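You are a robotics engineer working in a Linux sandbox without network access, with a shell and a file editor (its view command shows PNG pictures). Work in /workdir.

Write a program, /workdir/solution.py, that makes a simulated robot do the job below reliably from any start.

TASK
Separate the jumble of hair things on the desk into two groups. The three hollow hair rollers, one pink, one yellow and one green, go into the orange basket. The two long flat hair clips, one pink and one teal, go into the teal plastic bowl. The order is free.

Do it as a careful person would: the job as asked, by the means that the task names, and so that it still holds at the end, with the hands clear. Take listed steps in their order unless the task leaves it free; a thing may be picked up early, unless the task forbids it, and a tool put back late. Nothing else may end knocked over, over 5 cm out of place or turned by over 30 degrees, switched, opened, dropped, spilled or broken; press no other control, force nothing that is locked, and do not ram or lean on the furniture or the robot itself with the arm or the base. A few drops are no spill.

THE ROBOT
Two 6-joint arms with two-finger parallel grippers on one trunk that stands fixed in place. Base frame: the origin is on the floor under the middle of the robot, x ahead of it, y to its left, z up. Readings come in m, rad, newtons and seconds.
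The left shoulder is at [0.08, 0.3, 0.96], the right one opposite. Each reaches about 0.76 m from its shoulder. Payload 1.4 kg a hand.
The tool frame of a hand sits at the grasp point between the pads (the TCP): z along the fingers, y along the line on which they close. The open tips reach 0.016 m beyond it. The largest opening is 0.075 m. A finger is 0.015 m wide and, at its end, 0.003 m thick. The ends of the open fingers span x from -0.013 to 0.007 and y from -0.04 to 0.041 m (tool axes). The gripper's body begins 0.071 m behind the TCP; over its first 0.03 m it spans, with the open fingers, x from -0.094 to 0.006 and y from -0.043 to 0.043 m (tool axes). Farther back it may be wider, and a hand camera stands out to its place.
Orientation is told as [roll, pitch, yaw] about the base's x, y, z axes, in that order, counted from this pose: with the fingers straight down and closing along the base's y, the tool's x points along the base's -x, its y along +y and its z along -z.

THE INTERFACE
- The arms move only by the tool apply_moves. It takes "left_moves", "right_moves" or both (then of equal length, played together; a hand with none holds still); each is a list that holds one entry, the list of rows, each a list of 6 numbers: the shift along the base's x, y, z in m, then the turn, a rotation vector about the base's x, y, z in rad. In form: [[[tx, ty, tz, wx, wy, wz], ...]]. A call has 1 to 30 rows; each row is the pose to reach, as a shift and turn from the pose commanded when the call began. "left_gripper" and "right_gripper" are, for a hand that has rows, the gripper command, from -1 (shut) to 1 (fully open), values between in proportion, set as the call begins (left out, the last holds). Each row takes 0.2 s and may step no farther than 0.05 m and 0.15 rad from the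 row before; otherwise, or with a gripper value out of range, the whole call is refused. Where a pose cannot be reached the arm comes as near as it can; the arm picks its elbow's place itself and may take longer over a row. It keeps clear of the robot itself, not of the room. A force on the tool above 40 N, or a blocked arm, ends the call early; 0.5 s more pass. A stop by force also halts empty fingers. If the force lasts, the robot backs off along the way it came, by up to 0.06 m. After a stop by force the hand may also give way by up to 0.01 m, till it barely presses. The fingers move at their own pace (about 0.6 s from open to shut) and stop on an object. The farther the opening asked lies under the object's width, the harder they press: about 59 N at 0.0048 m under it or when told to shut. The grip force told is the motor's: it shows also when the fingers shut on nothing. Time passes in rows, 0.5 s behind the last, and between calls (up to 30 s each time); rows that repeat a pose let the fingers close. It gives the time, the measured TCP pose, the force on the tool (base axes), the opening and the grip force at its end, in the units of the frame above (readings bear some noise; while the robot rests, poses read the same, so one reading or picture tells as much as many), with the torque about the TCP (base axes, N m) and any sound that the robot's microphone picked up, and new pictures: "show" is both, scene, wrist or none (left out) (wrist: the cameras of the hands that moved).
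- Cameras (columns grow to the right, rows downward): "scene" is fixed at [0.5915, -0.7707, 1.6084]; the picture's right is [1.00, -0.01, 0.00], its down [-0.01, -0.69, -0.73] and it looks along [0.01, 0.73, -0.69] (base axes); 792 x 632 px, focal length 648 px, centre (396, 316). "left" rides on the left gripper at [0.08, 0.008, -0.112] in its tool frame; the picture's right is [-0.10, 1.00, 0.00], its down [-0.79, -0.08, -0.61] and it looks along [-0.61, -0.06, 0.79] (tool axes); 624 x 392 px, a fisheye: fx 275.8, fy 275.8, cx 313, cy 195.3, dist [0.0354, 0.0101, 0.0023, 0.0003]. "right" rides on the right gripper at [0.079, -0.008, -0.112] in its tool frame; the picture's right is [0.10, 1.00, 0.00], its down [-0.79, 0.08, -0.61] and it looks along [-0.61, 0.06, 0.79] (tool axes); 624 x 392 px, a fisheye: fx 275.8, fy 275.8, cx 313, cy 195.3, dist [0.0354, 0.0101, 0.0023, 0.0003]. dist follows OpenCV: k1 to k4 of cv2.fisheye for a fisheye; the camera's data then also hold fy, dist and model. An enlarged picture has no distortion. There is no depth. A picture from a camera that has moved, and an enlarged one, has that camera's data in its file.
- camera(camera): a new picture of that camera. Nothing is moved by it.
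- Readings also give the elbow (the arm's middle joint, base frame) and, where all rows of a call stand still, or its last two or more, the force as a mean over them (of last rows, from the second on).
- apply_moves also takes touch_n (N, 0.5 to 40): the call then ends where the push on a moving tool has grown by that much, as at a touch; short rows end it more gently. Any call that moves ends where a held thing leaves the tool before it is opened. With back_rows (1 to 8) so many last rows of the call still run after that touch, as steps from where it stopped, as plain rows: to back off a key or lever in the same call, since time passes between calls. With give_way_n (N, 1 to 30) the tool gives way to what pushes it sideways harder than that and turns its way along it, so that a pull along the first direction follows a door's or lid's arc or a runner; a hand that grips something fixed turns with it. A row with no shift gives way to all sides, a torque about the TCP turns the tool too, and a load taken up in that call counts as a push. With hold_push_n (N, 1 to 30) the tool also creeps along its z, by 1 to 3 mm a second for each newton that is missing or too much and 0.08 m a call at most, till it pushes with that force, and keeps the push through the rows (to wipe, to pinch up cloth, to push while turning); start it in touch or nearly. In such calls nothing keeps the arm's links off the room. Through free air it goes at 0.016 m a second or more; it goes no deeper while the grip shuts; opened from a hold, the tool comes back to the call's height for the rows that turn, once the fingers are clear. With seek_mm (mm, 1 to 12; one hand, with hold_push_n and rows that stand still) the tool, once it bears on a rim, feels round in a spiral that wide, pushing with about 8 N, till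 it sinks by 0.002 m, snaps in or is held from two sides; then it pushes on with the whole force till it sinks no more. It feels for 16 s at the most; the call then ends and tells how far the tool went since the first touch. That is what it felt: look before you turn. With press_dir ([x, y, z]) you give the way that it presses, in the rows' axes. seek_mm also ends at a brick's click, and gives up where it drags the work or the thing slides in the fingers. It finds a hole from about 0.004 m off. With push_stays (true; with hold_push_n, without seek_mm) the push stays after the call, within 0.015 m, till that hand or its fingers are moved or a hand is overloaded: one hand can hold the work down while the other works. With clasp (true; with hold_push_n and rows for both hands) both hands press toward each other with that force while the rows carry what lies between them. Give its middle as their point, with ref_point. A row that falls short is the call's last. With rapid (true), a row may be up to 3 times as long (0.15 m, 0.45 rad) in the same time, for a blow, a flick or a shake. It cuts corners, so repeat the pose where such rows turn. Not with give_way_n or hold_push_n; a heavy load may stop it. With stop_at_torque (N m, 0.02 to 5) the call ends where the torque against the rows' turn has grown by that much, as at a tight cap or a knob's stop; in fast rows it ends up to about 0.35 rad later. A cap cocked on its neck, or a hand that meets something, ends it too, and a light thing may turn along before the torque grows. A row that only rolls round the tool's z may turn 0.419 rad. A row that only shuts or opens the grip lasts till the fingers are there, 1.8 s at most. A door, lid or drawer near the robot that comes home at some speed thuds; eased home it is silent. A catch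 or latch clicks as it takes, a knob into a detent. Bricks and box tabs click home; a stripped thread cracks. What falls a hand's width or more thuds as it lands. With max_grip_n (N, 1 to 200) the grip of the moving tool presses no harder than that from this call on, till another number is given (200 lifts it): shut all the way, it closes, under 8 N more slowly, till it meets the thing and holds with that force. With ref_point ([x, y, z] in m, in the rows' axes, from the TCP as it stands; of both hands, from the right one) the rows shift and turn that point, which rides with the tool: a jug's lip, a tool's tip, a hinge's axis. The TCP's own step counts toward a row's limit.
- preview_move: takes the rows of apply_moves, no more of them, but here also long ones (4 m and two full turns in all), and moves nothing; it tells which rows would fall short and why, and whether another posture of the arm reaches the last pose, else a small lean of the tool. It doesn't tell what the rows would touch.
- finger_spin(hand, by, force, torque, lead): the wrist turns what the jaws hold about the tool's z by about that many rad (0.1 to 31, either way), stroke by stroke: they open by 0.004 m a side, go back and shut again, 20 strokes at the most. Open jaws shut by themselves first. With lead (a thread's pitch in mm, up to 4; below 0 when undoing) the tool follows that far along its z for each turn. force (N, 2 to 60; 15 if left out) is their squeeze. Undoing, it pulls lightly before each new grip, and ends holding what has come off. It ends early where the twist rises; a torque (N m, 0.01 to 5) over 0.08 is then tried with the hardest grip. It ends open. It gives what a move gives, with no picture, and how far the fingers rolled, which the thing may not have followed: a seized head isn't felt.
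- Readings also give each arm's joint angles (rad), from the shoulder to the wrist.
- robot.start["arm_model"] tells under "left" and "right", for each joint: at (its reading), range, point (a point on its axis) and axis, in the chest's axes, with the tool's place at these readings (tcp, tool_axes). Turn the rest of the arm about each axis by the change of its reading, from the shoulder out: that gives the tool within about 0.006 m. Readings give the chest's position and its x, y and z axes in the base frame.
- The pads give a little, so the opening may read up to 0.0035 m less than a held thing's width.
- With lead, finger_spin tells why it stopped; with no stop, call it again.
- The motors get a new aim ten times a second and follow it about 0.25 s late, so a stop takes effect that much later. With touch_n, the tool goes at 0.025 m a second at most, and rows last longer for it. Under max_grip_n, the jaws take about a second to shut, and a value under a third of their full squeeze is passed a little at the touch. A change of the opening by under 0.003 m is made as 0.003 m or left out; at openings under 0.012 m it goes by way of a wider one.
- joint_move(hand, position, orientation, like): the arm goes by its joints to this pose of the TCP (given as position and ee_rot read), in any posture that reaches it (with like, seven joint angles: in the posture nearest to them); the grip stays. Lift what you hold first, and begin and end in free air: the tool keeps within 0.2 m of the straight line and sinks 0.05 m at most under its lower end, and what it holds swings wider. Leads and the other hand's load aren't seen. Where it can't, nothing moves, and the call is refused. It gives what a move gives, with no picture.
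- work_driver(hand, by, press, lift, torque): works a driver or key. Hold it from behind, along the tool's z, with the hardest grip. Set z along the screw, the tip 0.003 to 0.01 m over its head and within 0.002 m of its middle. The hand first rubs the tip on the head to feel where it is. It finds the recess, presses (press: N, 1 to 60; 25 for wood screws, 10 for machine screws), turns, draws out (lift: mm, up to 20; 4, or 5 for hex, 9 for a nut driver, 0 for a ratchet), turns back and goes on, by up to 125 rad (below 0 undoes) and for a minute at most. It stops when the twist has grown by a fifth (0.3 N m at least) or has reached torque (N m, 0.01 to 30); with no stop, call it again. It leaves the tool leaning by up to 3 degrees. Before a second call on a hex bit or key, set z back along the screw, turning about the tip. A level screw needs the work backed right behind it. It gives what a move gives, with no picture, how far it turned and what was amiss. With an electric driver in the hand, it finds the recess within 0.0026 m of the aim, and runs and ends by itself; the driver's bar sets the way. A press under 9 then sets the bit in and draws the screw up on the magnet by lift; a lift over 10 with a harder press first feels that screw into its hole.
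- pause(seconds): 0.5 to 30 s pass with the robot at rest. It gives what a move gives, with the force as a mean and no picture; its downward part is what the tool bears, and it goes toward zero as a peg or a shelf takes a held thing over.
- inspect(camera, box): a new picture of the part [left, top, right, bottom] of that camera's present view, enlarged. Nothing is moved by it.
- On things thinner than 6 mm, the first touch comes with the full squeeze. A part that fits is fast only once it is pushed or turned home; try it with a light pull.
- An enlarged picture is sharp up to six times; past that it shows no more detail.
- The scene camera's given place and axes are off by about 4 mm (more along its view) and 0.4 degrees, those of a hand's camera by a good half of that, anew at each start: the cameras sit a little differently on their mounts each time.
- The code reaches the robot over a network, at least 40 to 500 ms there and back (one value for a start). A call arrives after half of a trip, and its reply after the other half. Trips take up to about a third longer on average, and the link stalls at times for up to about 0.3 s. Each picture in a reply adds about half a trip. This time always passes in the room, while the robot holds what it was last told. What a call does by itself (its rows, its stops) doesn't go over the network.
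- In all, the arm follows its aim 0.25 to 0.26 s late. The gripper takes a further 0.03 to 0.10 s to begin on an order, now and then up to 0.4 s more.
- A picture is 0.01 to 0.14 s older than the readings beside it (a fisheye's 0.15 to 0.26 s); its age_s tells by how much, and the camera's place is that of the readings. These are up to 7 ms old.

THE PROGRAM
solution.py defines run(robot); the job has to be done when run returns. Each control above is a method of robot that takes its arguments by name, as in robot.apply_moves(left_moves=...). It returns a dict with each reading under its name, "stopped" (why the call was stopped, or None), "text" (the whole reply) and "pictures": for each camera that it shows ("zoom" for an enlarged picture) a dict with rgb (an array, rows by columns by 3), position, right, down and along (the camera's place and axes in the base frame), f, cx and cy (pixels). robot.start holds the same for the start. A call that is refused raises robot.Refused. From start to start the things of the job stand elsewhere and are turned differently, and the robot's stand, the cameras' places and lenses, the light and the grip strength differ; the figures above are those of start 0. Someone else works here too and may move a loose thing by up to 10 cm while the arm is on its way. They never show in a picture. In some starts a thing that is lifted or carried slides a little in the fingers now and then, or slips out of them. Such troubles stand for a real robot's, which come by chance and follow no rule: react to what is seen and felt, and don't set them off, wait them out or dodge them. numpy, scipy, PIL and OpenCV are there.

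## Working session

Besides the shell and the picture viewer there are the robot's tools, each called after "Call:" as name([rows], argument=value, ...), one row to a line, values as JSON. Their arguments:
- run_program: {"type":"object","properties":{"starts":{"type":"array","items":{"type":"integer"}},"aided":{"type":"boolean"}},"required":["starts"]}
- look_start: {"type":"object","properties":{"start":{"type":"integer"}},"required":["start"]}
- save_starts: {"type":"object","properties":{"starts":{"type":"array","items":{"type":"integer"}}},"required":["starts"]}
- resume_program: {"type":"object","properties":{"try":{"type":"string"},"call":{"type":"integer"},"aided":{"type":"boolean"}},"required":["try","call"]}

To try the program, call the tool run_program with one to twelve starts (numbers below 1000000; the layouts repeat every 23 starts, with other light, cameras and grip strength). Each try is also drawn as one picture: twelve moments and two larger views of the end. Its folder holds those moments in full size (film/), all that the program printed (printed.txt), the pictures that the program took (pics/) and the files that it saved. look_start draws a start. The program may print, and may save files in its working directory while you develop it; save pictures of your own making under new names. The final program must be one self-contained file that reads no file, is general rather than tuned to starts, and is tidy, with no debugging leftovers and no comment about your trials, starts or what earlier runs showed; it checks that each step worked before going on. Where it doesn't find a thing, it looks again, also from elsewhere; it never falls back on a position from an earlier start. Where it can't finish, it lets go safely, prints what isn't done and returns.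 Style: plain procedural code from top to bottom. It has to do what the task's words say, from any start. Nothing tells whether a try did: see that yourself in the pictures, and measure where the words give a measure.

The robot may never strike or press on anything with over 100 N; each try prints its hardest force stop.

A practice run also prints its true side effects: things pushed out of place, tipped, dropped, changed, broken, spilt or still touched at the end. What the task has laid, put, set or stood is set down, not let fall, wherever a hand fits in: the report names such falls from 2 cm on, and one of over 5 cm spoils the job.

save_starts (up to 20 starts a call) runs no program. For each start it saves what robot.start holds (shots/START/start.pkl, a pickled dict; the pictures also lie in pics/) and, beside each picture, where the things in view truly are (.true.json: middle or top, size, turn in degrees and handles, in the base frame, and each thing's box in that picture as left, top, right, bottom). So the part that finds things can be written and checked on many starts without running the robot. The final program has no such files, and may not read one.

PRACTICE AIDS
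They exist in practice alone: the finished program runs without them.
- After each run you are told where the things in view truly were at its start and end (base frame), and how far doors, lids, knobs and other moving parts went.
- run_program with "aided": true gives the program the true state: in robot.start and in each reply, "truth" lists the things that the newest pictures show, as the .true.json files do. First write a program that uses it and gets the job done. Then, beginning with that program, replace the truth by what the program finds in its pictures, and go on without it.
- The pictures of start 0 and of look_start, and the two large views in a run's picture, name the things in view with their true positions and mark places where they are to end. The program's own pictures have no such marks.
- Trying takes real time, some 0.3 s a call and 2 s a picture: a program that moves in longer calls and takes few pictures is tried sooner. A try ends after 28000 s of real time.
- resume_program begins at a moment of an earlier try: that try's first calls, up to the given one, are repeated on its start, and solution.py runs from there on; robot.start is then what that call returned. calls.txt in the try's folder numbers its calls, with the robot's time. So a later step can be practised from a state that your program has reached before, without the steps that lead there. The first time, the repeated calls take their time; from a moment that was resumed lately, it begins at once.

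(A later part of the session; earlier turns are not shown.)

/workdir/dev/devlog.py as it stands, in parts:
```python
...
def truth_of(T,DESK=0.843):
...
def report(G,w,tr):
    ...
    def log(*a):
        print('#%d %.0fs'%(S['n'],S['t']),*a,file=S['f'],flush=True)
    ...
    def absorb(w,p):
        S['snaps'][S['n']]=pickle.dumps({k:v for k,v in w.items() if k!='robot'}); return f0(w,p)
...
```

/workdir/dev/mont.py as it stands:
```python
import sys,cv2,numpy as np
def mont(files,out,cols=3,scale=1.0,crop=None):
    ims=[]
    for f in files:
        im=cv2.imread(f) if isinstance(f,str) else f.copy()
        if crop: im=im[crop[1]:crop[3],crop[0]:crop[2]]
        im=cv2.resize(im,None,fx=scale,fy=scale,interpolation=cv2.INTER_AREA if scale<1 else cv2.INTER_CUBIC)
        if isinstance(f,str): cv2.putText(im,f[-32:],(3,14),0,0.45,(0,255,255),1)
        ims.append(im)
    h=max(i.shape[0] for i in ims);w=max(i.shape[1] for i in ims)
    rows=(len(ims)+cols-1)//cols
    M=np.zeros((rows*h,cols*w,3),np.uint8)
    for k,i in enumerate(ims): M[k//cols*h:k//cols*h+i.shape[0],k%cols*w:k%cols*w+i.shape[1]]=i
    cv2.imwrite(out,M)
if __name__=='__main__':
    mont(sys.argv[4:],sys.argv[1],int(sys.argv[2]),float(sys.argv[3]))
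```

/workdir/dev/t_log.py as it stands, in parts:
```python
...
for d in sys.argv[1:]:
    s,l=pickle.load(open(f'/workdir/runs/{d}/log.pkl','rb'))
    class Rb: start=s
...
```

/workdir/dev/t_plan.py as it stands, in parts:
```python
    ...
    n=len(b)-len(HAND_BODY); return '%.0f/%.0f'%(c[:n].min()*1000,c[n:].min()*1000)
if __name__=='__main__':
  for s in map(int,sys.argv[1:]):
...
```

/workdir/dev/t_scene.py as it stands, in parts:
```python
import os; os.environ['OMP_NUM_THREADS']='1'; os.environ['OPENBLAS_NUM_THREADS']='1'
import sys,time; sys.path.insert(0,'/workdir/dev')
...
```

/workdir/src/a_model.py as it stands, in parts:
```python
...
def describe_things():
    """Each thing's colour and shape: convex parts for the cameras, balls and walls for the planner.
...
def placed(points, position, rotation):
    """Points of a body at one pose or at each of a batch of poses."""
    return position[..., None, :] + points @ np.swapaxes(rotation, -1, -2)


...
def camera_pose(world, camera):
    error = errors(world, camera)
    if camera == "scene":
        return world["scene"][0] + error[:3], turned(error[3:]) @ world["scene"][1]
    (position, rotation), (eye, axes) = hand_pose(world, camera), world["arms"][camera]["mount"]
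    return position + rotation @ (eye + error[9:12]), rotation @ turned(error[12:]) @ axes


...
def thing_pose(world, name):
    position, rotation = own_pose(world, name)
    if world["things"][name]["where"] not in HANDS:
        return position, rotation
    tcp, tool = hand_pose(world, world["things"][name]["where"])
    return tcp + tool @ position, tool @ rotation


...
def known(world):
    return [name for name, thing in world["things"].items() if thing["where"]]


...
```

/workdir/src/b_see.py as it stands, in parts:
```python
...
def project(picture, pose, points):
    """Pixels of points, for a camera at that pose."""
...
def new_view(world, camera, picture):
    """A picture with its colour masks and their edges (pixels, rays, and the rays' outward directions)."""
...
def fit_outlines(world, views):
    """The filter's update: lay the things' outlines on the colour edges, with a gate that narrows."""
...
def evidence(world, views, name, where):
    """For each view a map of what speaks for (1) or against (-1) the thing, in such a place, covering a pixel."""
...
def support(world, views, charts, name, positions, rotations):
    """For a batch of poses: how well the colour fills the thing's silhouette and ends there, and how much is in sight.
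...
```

```bash
cd /workdir && cut -c1-260 runs/006_start0/log.txt | sed -e 's/ BA:[^ ]*//; s/ PB:[^ ]*//; s/ [pg]r[@:][^ ]*//g' | tail -n +131 | grep -v "grasp\|path\| gap" | cut -c1-170; cd runs/006_start0/pics; python3 /workdir/dev/mont.py /workdir/dev/m1.png 3 0.85 084_left.png 087_left.png 091_left.png 113_left.png 115_left.png 121_left.png 084_scene.png 087_scene.png 113_scene.png
```

```text
#133 222s LOOK sl 2.0 BO:8,5,-1/-1[0.8/1.1] yr@G:19,-11,31/t8(90)[0.1/0.3] pc:13,4,1/-1[1.5/1.9] tc:13,5,2/-1[1.0/1.4] 
#137 236s LOOK sr 0.6 BO:8,6,-1/-0[1.4/1.6] yr:-103,47,-3/t90(90)[-0.0/0.2] pc:13,4,1/-0[2.0/2.5] tc:13,4,2/-1[1.5/2.0] CHANGED ['yellow roller']
#138 237s LOOK sr 1.0 BO:8,6,-1/-0[1.4/1.6] yr:-103,48,-3/t90(90)[0.5/0.5] pc:13,4,1/-0[2.0/2.5] tc:13,4,2/-1[1.5/2.0] 
#138 237s PICK right pink clip False
#141 243s LOOK sr 1.0 BO:8,5,-1/-0[1.3/1.7] yr:NONE pc:13,4,1/-0[2.1/2.6] tc:13,4,2/-1[1.6/2.2] CHANGED ['yellow roller']
#142 245s LOOK sr 1.0 BO:8,5,-1/-1[1.3/1.7] yr:NONE pc:13,4,1/-0[2.1/2.6] tc:13,4,2/-1[1.6/2.2] 
#142 245s PICK right yellow roller False
#145 252s LOOK sr 1.0 BO:8,5,0/-1[0.8/0.9] yr:NONE pc:13,4,1/-0[2.0/2.5] tc:13,4,2/-1[1.6/2.1] 
#147 255s LOOK sr 0.6 BO:8,5,0/-1[0.9/1.1] yr:NONE pc:13,5,1/-1[1.6/1.9] tc:13,4,2/-1[1.1/1.2] 
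#148 257s settle right True tol4.0 at [ 0.621 -0.268  0.897] miss [-2.6 -2.5 -0.1] 0.5deg F [-5.4, -0.1, -0.7]
#149 258s LOOK sr 1.1 BO:8,5,0/-1[0.9/1.1] yr:NONE pc:13,5,1/-1[1.4/1.7] tc:13,5,2/-1[0.8/0.9] 
#152 262s settle right True tol4.0 at [ 0.625 -0.263  0.871] miss [ 0.5  0.7 -0.9] 0.3deg F [-8.5, -1.1, -1.6]
#153 263s LOOK sr 1.5 BO:8,5,0/-2[1.0/1.2] yr@G:96,-32,-3/t90(90)[-0.5/0.5] pc:12,5,1/-1[1.2/1.5] tc:15,5,2/1[0.6/0.7] CHANGED ['yellow roller']
#154 265s LOOK sr 1.4 BO:8,5,0/-2[1.0/1.2] yr@G:97,-33,-3/t90(90)[0.5/0.6] pc:12,6,1/-1[1.1/1.5] tc:15,5,2/2[0.6/0.7] 
#159 271s settle right False tol1.5 at [ 0.625 -0.262  0.865] miss [2.8 0.1 7.5] 0.7deg F [-13.5, -1.1, -1.4]
#161 274s settle right True tol15.0 at [ 0.619 -0.267  0.9  ] miss [ -3.2   2.1 -11.2] 1.5deg F [7.4, 1.2, -0.8]
#162 275s LOOK sr 1.7 BO:8,5,0/-2[0.9/1.1] yr@G:97,-33,-3/t90(90)[-0.0/0.0] pc@H:12,7,-2/-0/t9(9) tc:11,5,2/0[0.5/1.0] 
#162 275s PICK right pink clip True
#162 275s release pink clip 1.16 [-1.845e+00  4.840e-01 -7.600e-02  6.420e-01 -1.000e-03  1.000e-03]
#164 280s LOOK sr 1.1 BO:8,5,0/-2[1.0/1.2] yr@G:97,-33,-3/t90(90)[-0.1/0.1] pc@H:13,6,-2/-1/t18(20) tc:12,4,2/-1[1.4/1.6] 
#166 286s LOOK sr 1.0 BO:8,5,0/-1[1.3/1.7] yr@G:97,-33,-3/t90(90)[-0.1/0.1] pc@H:18,2,-4/-1/t30(30) tc:13,4,2/-1[0.5/0.7] 
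#168 291s LOOK sr 0.7 BO:8,7,0/-1[1.1/1.3] yr@G:99,-40,-5/t88(90)[-0.3/0.3] pc@H:13,-4,-10/-4/t31(33) tc:12,4,2/-1[0.1/0.1] 
#168 291s release pink clip 1.09 [-1.881e+00  4.900e-01 -1.020e-01  6.450e-01 -1.000e-03  1.000e-03]
#169 294s settle right True tol5.0 at [ 0.68  -0.336  0.919] miss [-2.9 -0.8 -2.8] 0.9deg F [9.2, -1.3, 2.7]
#170 294s LOOK sr 0.8 BO:8,7,0/-0[0.9/1.1] yr@G:99,-44,-6/t88(90)[-0.4/0.4] pc@H:13,-4,-11/-5/t29(32) tc:12,4,2/-1[0.1/0.1] 
#170 294s release pink clip 1.09 [-1.865e+00  4.980e-01 -1.100e-01  6.420e-01 -0.000e+00  1.000e-03]
#172 297s settle right True tol2.0 at [ 0.682 -0.336  0.906] miss [0.6 1.1 0.4] 0.3deg F [-11.4, 2.3, -0.9]
#173 298s LOOK sr 0.7 BO:8,6,0/-1[0.8/1.0] yr@G:100,-45,-6/t89(90)[-0.3/0.4] pc@H:14,-6,-13/-6/t30(33) tc:12,4,2/-1[0.1/0.1] 
#176 303s settle right True tol15.0 at [ 0.673 -0.335  0.956] miss [0.5 0.9 4.3] 0.5deg F [-5.0, 0.8, -1.9]
#176 303s PLACE right pink clip goal
#177 304s LOOK sr 1.3 BO:8,6,0/-1[1.2/1.4] yr@G:101,-48,-7/t89(90)[-0.2/0.2] pc@G:7,5,3/6/t25(50)[1.2/2.3] tc:14,5,2/-0[0.2/0.2] 
#180 309s LOOK sr 1.9 BO:8,6,0/-1[1.2/1.4] yr@G:101,-48,-7/t89(90)[-0.0/0.1] pc@G:7,4,0/5/t25(50)[1.0/2.4] tc:14,5,2/-1[0.8/1.1] 
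#182 314s LOOK sr 1.9 BO:8,6,0/-1[0.8/1.1] yr@G:101,-48,-7/t89(90)[-0.0/0.0] pc@G:6,-5,1/6/t1(50)[0.9/1.8] tc:12,5,2/-1[1.4/2.0] CHANGED ['pink clip']
#183 317s LOOK sr 1.7 BO:8,6,0/-1[0.8/1.1] yr@G:101,-48,-7/t89(90)[-0.0/0.0] pc@G:6,-4,1/6/t2(50)[1.0/1.6] tc:12,5,2/-1[1.4/2.0] 
#183 317s PICK right teal clip False
#186 322s LOOK sr 1.8 BO:8,6,0/-1[0.8/1.0] yr@G:101,-48,-7/t89(90)[0.0/0.0] pc@G:7,-4,1/6/t2(50)[0.9/1.5] tc:12,5,2/-0[1.4/1.9] 
#187 325s settle right True tol4.0 at [ 0.631 -0.202  0.897] miss [ 0.1  0.8 -0.1] 0.3deg F [11.0, -0.4, 2.0]
#188 326s LOOK sr 1.7 BO:8,6,0/-1[0.7/0.9] yr@G:101,-48,-7/t89(90)[-0.0/0.0] pc@G:7,-4,1/6/t2(50)[0.6/1.2] tc:12,5,2/-0[1.2/1.7] 
#191 331s settle right True tol4.0 at [ 0.637 -0.202  0.871] miss [-0.2  1.2 -2.3] 0.3deg F [-4.5, -0.4, -1.0]
#192 331s LOOK sr 1.5 BO:8,6,0/-1[0.7/0.9] yr@G:106,-33,-3/t90(90)[0.2/0.5] pc@G:10,19,-8/185/t8(50)[0.6/1.2] tc:11,6,2/0[1.0/1.4] CHANGED ['yellow roller'
#193 334s LOOK sr 0.9 BO:8,6,0/-1[0.7/0.9] yr@G:106,-33,-3/t90(90)[0.6/0.7] pc@G:11,19,-8/185/t8(50)[0.7/1.2] tc:10,6,2/1[1.0/1.4] 
#196 338s settle right True tol1.5 at [ 0.636 -0.2    0.865] miss [ 0.5 -0.2 -0.2] 0.2deg F [-8.0, -1.6, -1.2]
#199 342s settle right True tol15.0 at [ 0.628 -0.202  0.9  ] miss [-0.7 -0.4 -0.2] 0.3deg F [-1.5, 0.3, -1.9]
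#200 343s LOOK sr 1.1 BO:8,6,0/-1[0.7/0.9] yr@G:106,-33,-3/t90(90)[-0.0/0.0] pc@G:11,19,-8/185/t8(50)[0.7/1.1] tc@H:12,6,-1/0/t16(12) 
#200 343s PICK right teal clip True
#200 343s release teal clip 1.35 [-0.99   0.395  0.463  0.297 -0.009 -0.001]
#202 347s LOOK sr 1.2 BO:8,6,0/-1[0.8/1.0] yr@G:106,-33,-3/t90(90)[-0.3/0.3] pc@G:11,19,-8/185/t8(50)[0.7/1.1] tc@H:14,3,-2/-1/t25(21) 
#204 351s LOOK sr 1.6 BO:8,6,0/-1[1.3/1.5] yr@G:106,-33,-3/t90(90)[-0.3/0.3] pc@G:10,11,-5/5/t13(50)[0.9/2.4] tc@H:12,4,-4/-1/t35(31) CHANGED ['pink clip']
#205 353s LOOK sr 1.4 BO:8,6,0/-1[1.3/1.5] yr@G:106,-33,-3/t90(90)[-0.4/0.4] pc@G:10,11,-4/4/t15(50)[0.9/2.4] tc@H:11,5,-4/-0/t35(31) 
#205 353s release teal clip 1.31 [-0.959  0.403  0.482  0.315 -0.008 -0.001]
#207 357s LOOK sr 1.4 BO:8,6,0/-1[1.3/1.5] yr@G:106,-33,-3/t90(90)[-0.2/0.3] pc@G:10,11,-4/4/t18(50)[1.0/2.5] tc@H:11,6,-4/-0/t35(32) 
#209 361s LOOK sr 1.6 BO:8,7,0/-1[1.0/1.3] yr@G:106,-39,-5/t88(90)[-0.3/0.4] pc@G:9,12,-4/2/t20(50)[0.8/1.8] tc@H:6,15,-11/1/t34(33) 
#209 361s release teal clip 1.25 [-1.047e+00  4.370e-01  4.990e-01  3.190e-01 -8.000e-03 -1.000e-03]
#210 364s   truth moved bowl [10. -4.  0.]
#211 365s   truth moved bowl [-6.  5.  0.]
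#212 366s   truth moved bowl [-3.  3.  0.]
#214 368s settle right True tol5.0 at [ 0.673 -0.381  0.916] miss [0.2 1.8 2.3] 0.4deg F [2.1, -0.1, -1.6]
#215 369s LOOK sr 1.3 BO:9,6,0/-4[0.9/1.2] yr@G:107,-40,-5/t87(90)[-0.4/0.4] pc@G:9,9,-5/4/t17(52)[0.2/1.0] tc@H:9,18,-17/-7/t34(25) CHANGED ['pink clip']
#216 371s LOOK sr 1.3 BO:9,6,0/-3[0.9/1.2] yr@G:107,-42,-5/t87(90)[-0.4/0.4] pc@G:11,9,-5/2/t21(52)[0.3/0.9] tc@H:23,9,-35/-3/t27(25) 
#216 371s release teal clip 1.32 [-1.058  0.461  0.491  0.316 -0.007 -0.002]
#218 374s settle right True tol2.0 at [ 0.667 -0.379  0.925] miss [-0.3 -0.7 -0.8] 0.2deg F [7.2, -1.5, 0.6]
#219 375s LOOK sr 1.5 BO:9,6,0/-3[0.9/1.2] yr@G:107,-42,-6/t87(90)[-0.4/0.4] pc@G:12,9,-6/1/t24(52)[0.5/1.0] tc@H:27,3,-35/-0/t25(25) 
#221 380s settle right True tol15.0 at [ 0.646 -0.371  0.97 ] miss [ 4.2 -0.8  0.2] 0.7deg F [6.7, -1.8, -0.4]
#221 380s PLACE right teal clip goal
#222 381s LOOK sr 1.6 BO:11,7,0/-2[1.2/1.4] yr@G:108,-42,-5/t88(90)[-0.0/0.3] pc@G:15,33,-9/12/t71(51)[-0.1/1.0] tc@G:-8,-11,8/16/t30(64)[0.0/0.0] CHANGED 
#223 383s LOOK sr 1.5 BO:11,7,0/-2[1.2/1.3] yr@G:81,-41,-3/t89(90)[-0.0/0.3] pc@G:15,33,-9/12/t65(51)[0.7/1.7] tc@G:-12,-12,8/17/t32(64)[0.0/0.0] CHANGED [
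#224 386s LOOK sr 1.4 BO:11,7,0/-2[1.2/1.4] yr@G:81,-40,-3/t88(90)[0.2/0.5] pc@G:15,32,-8/11/t63(51)[0.7/1.8] tc@G:-16,-12,8/19/t34(64)[0.0/0.0] 
#226 391s LOOK srl 4.0 BO:12,8,-1/-1[1.3/1.8] yr:-191,125,-3/t90(90)[-0.7/0.7] pc@G:15,33,-8/11/t63(51)[-0.0/1.5] tc@G:-18,-10,11/20/t34(64)[0.0/0.0] CHA
#227 396s LOOK srl 2.7 BO:12,8,-1/-1[1.3/1.8] yr:-191,125,-3/t90(90)[0.6/0.7] pc@G:15,33,-9/11/t63(51)[-0.0/1.5] tc@G:-19,-10,11/20/t35(64)[0.0/0.0] 
#227 396s END real 836s cpu 126s[ WARN:0@0.008] global loadsave.cpp:275 findDecoder imread_('084_left.png'): can't open/read file: check file path/integrity
Traceback (most recent call last):
  File "/workdir/dev/mont.py", line 16, in <module>
    mont(sys.argv[4:],sys.argv[1],int(sys.argv[2]),float(sys.argv[3]))
    ~~~~^^^^^^^^^^^^^^^^^^^^^^^^^^^^^^^^^^^^^^^^^^^^^^^^^^^^^^^^^^^^^^
  File "/workdir/dev/mont.py", line 7, in mont
    im=cv2.resize(im,None,fx=scale,fy=scale,interpolation=cv2.INTER_AREA if scale<1 else cv2.INTER_CUBIC)
cv2.error: OpenCV(4.12.0) /io/opencv/modules/imgproc/src/resize.cpp:4208: error: (-215:Assertion failed) !ssize.empty() in function 'resize'
```

View /workdir/dev/m1.png

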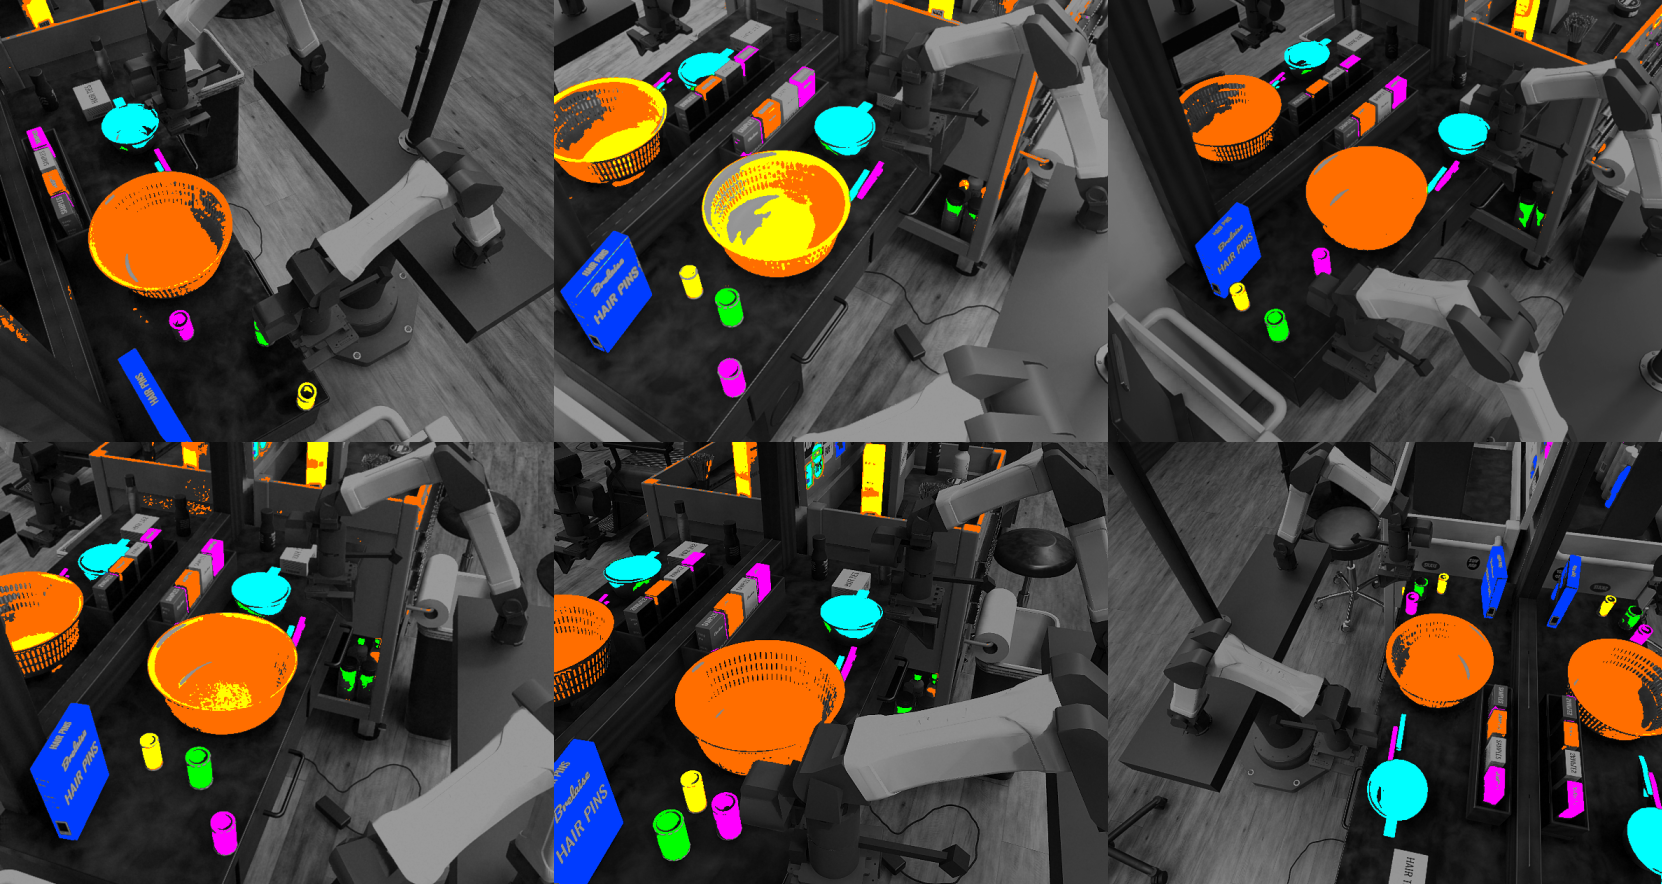

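```bash
cd /workdir && ls runs/006_start0/pics | grep png | tr '\n' ' ' | sed 's/.png//g; s/_scene/s/g; s/_left/l/g; s/_right/r/g'; du -sh runs/006_start0; df -h . | tail -1; python3 -c "
import pickle
R,S=pickle.load(open('runs/006_start0/log.pkl','rb'))
print([r[0] for r in R if r[4]])"
```

```text
000l 000r 000s 003l 003r 003s 007l 007s 009l 009s 011l 011s 014l 014s 024l 024s 026l 026s 028l 028s 030l 030s 032l 032s 035l 035s 038l 038s 041l 041s 045l 045s 046l 046s 049l 049s 051l 051s 053l 053s 055l 055s 062l 062s 065l 065s 071l 071s 073l 073s 075l 075s 077l 077s 079l 079s 081l 081s 087l 087s 091l 091s 094l 094s 095l 095s 098l 098s 099l 099s 102l 102s 104l 104s 106l 106s 108l 108s 117l 117s 119l 119s 121l 121s 123l 123s 129l 129s 130l 130s 136l 136s 140l 140s 141l 141s 146r 146s 147r 147s 150r 150s 151r 151s 154r 154s 156r 156s 158r 158s 162r 162s 163r 163s 171r 171s 173r 173s 175r 175s 177r 177s 179r 179s 182r 182s 186r 186s 189r 189s 191r 191s 192r 192s 195r 195s 197r 197s 201r 201s 202r 202s 209r 209s 211r 211s 213r 213s 214r 214s 216r 216s 218r 218s 224r 224s 225r 225s 228r 228s 231r 231s 232r 232s 233r 233s 235l 235r 235s 236l 236r 236s 109M	runs/006_start0
/dev/vda        252G  1.8G   80G   3% /
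[2, 5, 7, 9, 12, 20, 22, 24, 26, 28, 31, 34, 37, 40, 41, 44, 46, 48, 50, 56, 59, 64, 66, 68, 70, 72, 74, 80, 84, 87, 88, 91, 92, 95, 97, 99, 101, 109, 111, 113, 115, 121, 122, 128, 132, 133, 137, 138, 141, 142, 145, 147, 149, 153, 154, 162, 164, 166, 168, 170, 173, 177, 180, 182, 183, 186, 188, 192, 193, 200, 202, 204, 205, 207, 209, 215, 216, 219, 222, 223, 224, 226, 227]
```

```bash
cd /workdir && cat > dev/rp.py <<'EOF'
import os; os.environ['OMP_NUM_THREADS']='1'; os.environ['OPENBLAS_NUM_THREADS']='1'
import sys,time,glob,pickle,copy; sys.path.insert(0,'/workdir/dev')
import devlog; from mont import mont
for _f in ('a_model','b_see','c_plan','d_act'): exec(compile(open(f'/workdir/src/{_f}.py').read(),_f,'exec'))
class Run:
    def __init__(s,d):
        s.d=glob.glob('/workdir/runs/'+d.replace(':','_start'))[0]; s.R,s.S=pickle.load(open(s.d+'/log.pkl','rb'))[:2]
        nums=sorted({int(os.path.basename(f).split('_')[0]) for f in glob.glob(s.d+'/pics/*.png')})[1:]
        s.looks=[r[0] for r in s.R if r[4]]; s.num=dict(zip(s.looks,nums)); s.by={r[0]:r for r in s.R}
    def file(s,n,c): return '%s/pics/%03d_%s.png'%(s.d,s.num[n],c)
    def pics(s,n): return {c:dict(p,rgb=cv2.imread(s.file(n,c))[...,::-1].copy()) for c,p in s.by[n][4].items()}
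    def world(s,n):
        w=pickle.loads(s.S[n]); T=describe_things()
        for k,t in w['things'].items():
            for a,b in T[k].items():
                if a not in t or a in('parts','corners','balls','blocks','wall','area','rests','width'): t[a]=b
        return w
    def truth(s,n):
        tr={}
        for r in s.R:
            if r[0]<=n: tr.update(devlog.truth_of(r[3].get('truth',[])))
        return tr
def rep(w,tr): return devlog.report(globals(),w,tr)
def overlay(w,cam,pic,scale=1):
    im=cv2.resize(pic['rgb'][...,::-1].copy(),None,fx=scale,fy=scale,interpolation=cv2.INTER_CUBIC); cp=camera_pose(w,cam)
    for n in known(w):
        for part in w['things'][n]['parts']:
            P=placed(part,*thing_pose(w,n))
            if ((P-cp[0])@cp[1][:,2]).max()<0: continue
            cv2.polylines(im,[cv2.convexHull(((project(pic,cp,P)*scale-0.5)*16).astype(np.int32))],True,(255,255,255),1,cv2.LINE_AA,4)
    return im
def crop_at(im,w,cam,pic,name,size=(624,392),scale=1):
    u=project(pic,camera_pose(w,cam),thing_pose(w,name)[0]+[0,0,0.04])*scale
    x=int(np.clip(u[0]-size[0]/2,0,im.shape[1]-size[0])); y=int(np.clip(u[1]-size[1]/2,0,im.shape[0]-size[1]))
    return im[y:y+size[1],x:x+size[0]].copy()
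CAM={'l':'left','r':'right','s':'scene'}
if __name__=='__main__':
    # rp.py RUN cols scale mode focus 84l 87s ...   mode: raw|ov
    r=Run(sys.argv[1]); ims=[]
    for a in sys.argv[6:]:
        n,c=int(a[:-1]),CAM[a[-1]]; P=r.pics(n); w=r.world(n); k=2 if c=='scene' else 1
        if sys.argv[4]=='ov': print(a,absorb(w,P),rep(w,r.truth(n))); im=overlay(w,c,P[c],k)
        elif sys.argv[4]=='pre': im=overlay(w,c,P[c],k)
        else: im=cv2.resize(P[c]['rgb'][...,::-1].copy(),None,fx=k,fy=k,interpolation=cv2.INTER_CUBIC)
        if c=='scene': im=crop_at(im,w,c,P[c],sys.argv[5].replace('_',' '),scale=2)
        cv2.putText(im,a,(3,18),0,0.6,(0,255,255),2); ims.append(im)
    mont(ims,'/workdir/dev/m1.png',int(sys.argv[2]),float(sys.argv[3]))
EOF
python3 dev/rp.py 006:0 3 0.85 raw basket 84l 87l 113l 115l 84s 113s 137r 227l 227s
```

```text
(no output)
```

View /workdir/dev/m1.png

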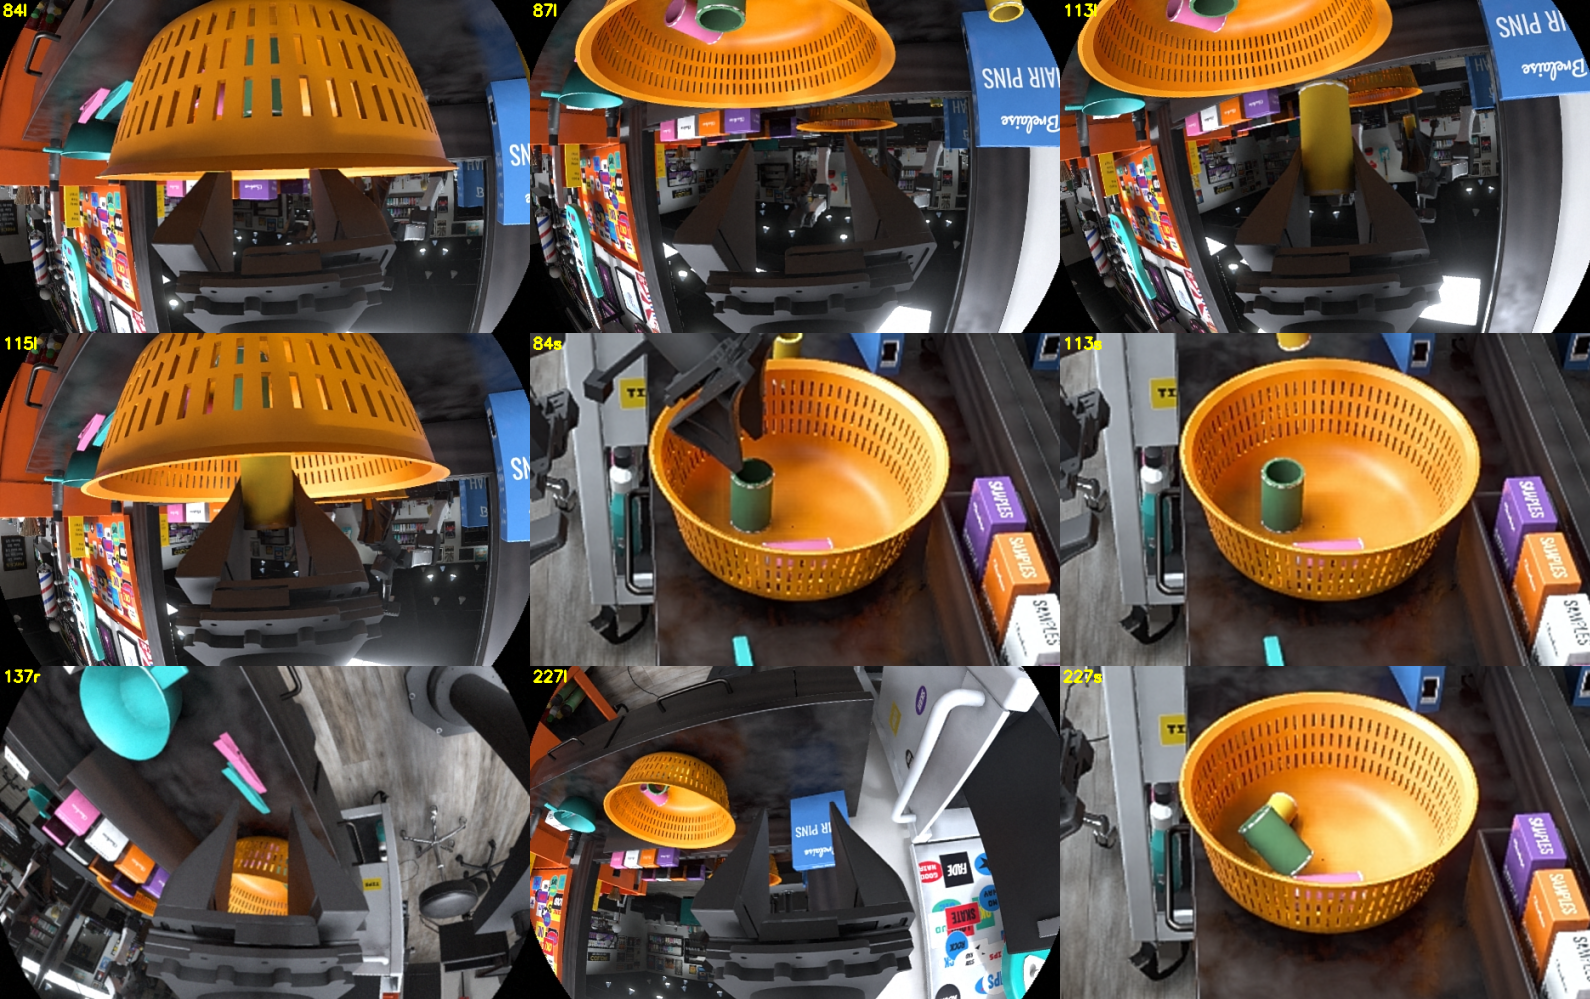

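```bash
cd /workdir && cat > dev/ev.py <<'EOF'
from rp import *
# ev.py RUN name where 84s ...
r=Run(sys.argv[1]); name=sys.argv[2].replace('_',' '); ims=[]
for a in sys.argv[4:]:
    n,c=int(a[:-1]),CAM[a[-1]]; P=r.pics(n); w=r.world(n); k=2 if c=='scene' else 1
    V=[new_view(w,cc,p) for cc,p in P.items()]; fit_outlines(w,V); v=[x for x in V if x['camera']==c][0]
    ch=evidence(w,[v],name,sys.argv[3])[0]
    if w['things'][name]['where']: p,R=thing_pose(w,name); print(a,support(w,[v],[ch],name,p[None],R[None]))
    e=dict(P[c],rgb=np.repeat(((ch+1)*100).astype(np.uint8)[...,None],3,2))
    for pic in (P[c],e):
        im=overlay(w,c,pic,k)
        if c=='scene': im=crop_at(im,w,c,P[c],name if w['things'][name]['where'] else 'basket',scale=2)
        cv2.putText(im,a,(3,18),0,0.6,(0,255,255),2); ims.append(im)
mont(ims,'/workdir/dev/m1.png',4 if len(ims)>2 else 2,0.65 if len(ims)>2 else 1)
EOF
python3 dev/ev.py 006:0 green_roller goal 84s 87s 87l 40s
```

```text
84s (array([-0.07695873]), array([0.36633562]))
87s (array([-0.02197021]), array([0.44841351]))
87l (array([0.45368551]), array([0.49691065]))
40s (array([0.]), array([0.]))
```

View /workdir/dev/m1.png

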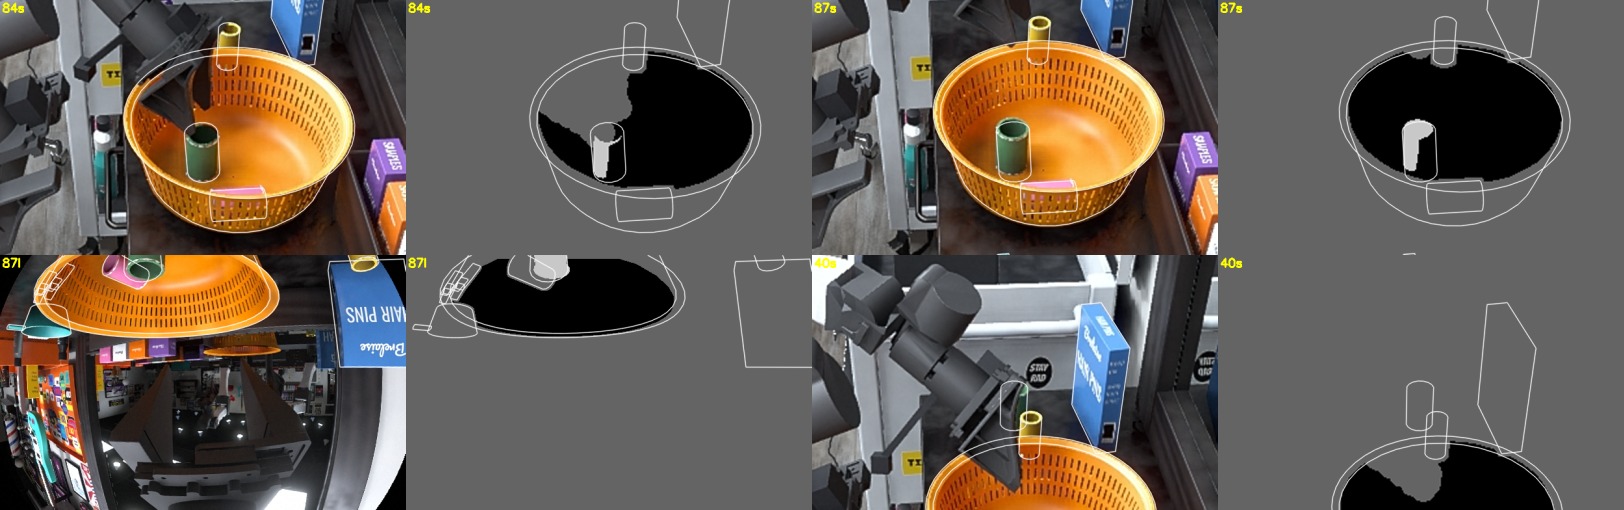

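```bash
cd /workdir && python3 dev/rp.py 006:0 3 0.9 ov bowl 153r 162r 166r 168r 173r 177r 200r 209r 222r | cut -c1-250 | sed -e 's/ BA:[^ ]*//; s/ PB:[^ ]*//; s/ [pgy]r[@:][^ ]*//g'
```

```text
153r ['yellow roller'] BO:8,5,0/-2[1.0/1.2] pc:12,5,1/-1[1.2/1.5] tc:15,5,2/1[0.6/0.7]
162r [] BO:8,5,0/-2[0.9/1.1] pc@H:12,7,-2/-0/t9(9) tc:11,5,2/0[0.5/1.0]
166r [] BO:8,5,0/-1[1.3/1.7] pc@H:18,2,-4/-1/t30(30) tc:13,4,2/-1[0.5/0.7]
168r [] BO:8,7,0/-1[1.1/1.3] pc@H:13,-4,-10/-4/t31(33) tc:12,4,2/-1[0.1/0.1]
173r [] BO:8,6,0/-1[0.8/1.0] pc@H:14,-6,-13/-6/t30(33) tc:12,4,2/-1[0.1/0.1]
177r [] BO:8,6,0/-1[1.2/1.4] pc@G:7,5,3/6/t25(50)[1.2/2.3] tc:14,5,2/-0[0.2/0.2]
200r [] BO:8,6,0/-1[0.7/0.9] pc@G:11,19,-8/185/t8(50)[0.7/1.1] tc@H:12,6,-1/0/t16(12)
209r [] BO:8,7,0/-1[1.0/1.3] pc@G:9,12,-4/2/t20(50)[0.8/1.8] tc@H:6,15,-11/1/t34(33)
222r ['pink clip'] BO:11,7,0/-2[1.2/1.4] pc@G:15,33,-9/12/t71(51)[-0.1/1.0] tc@G:-8,-11,8/16/t30(64)[0.0/0.0]
```

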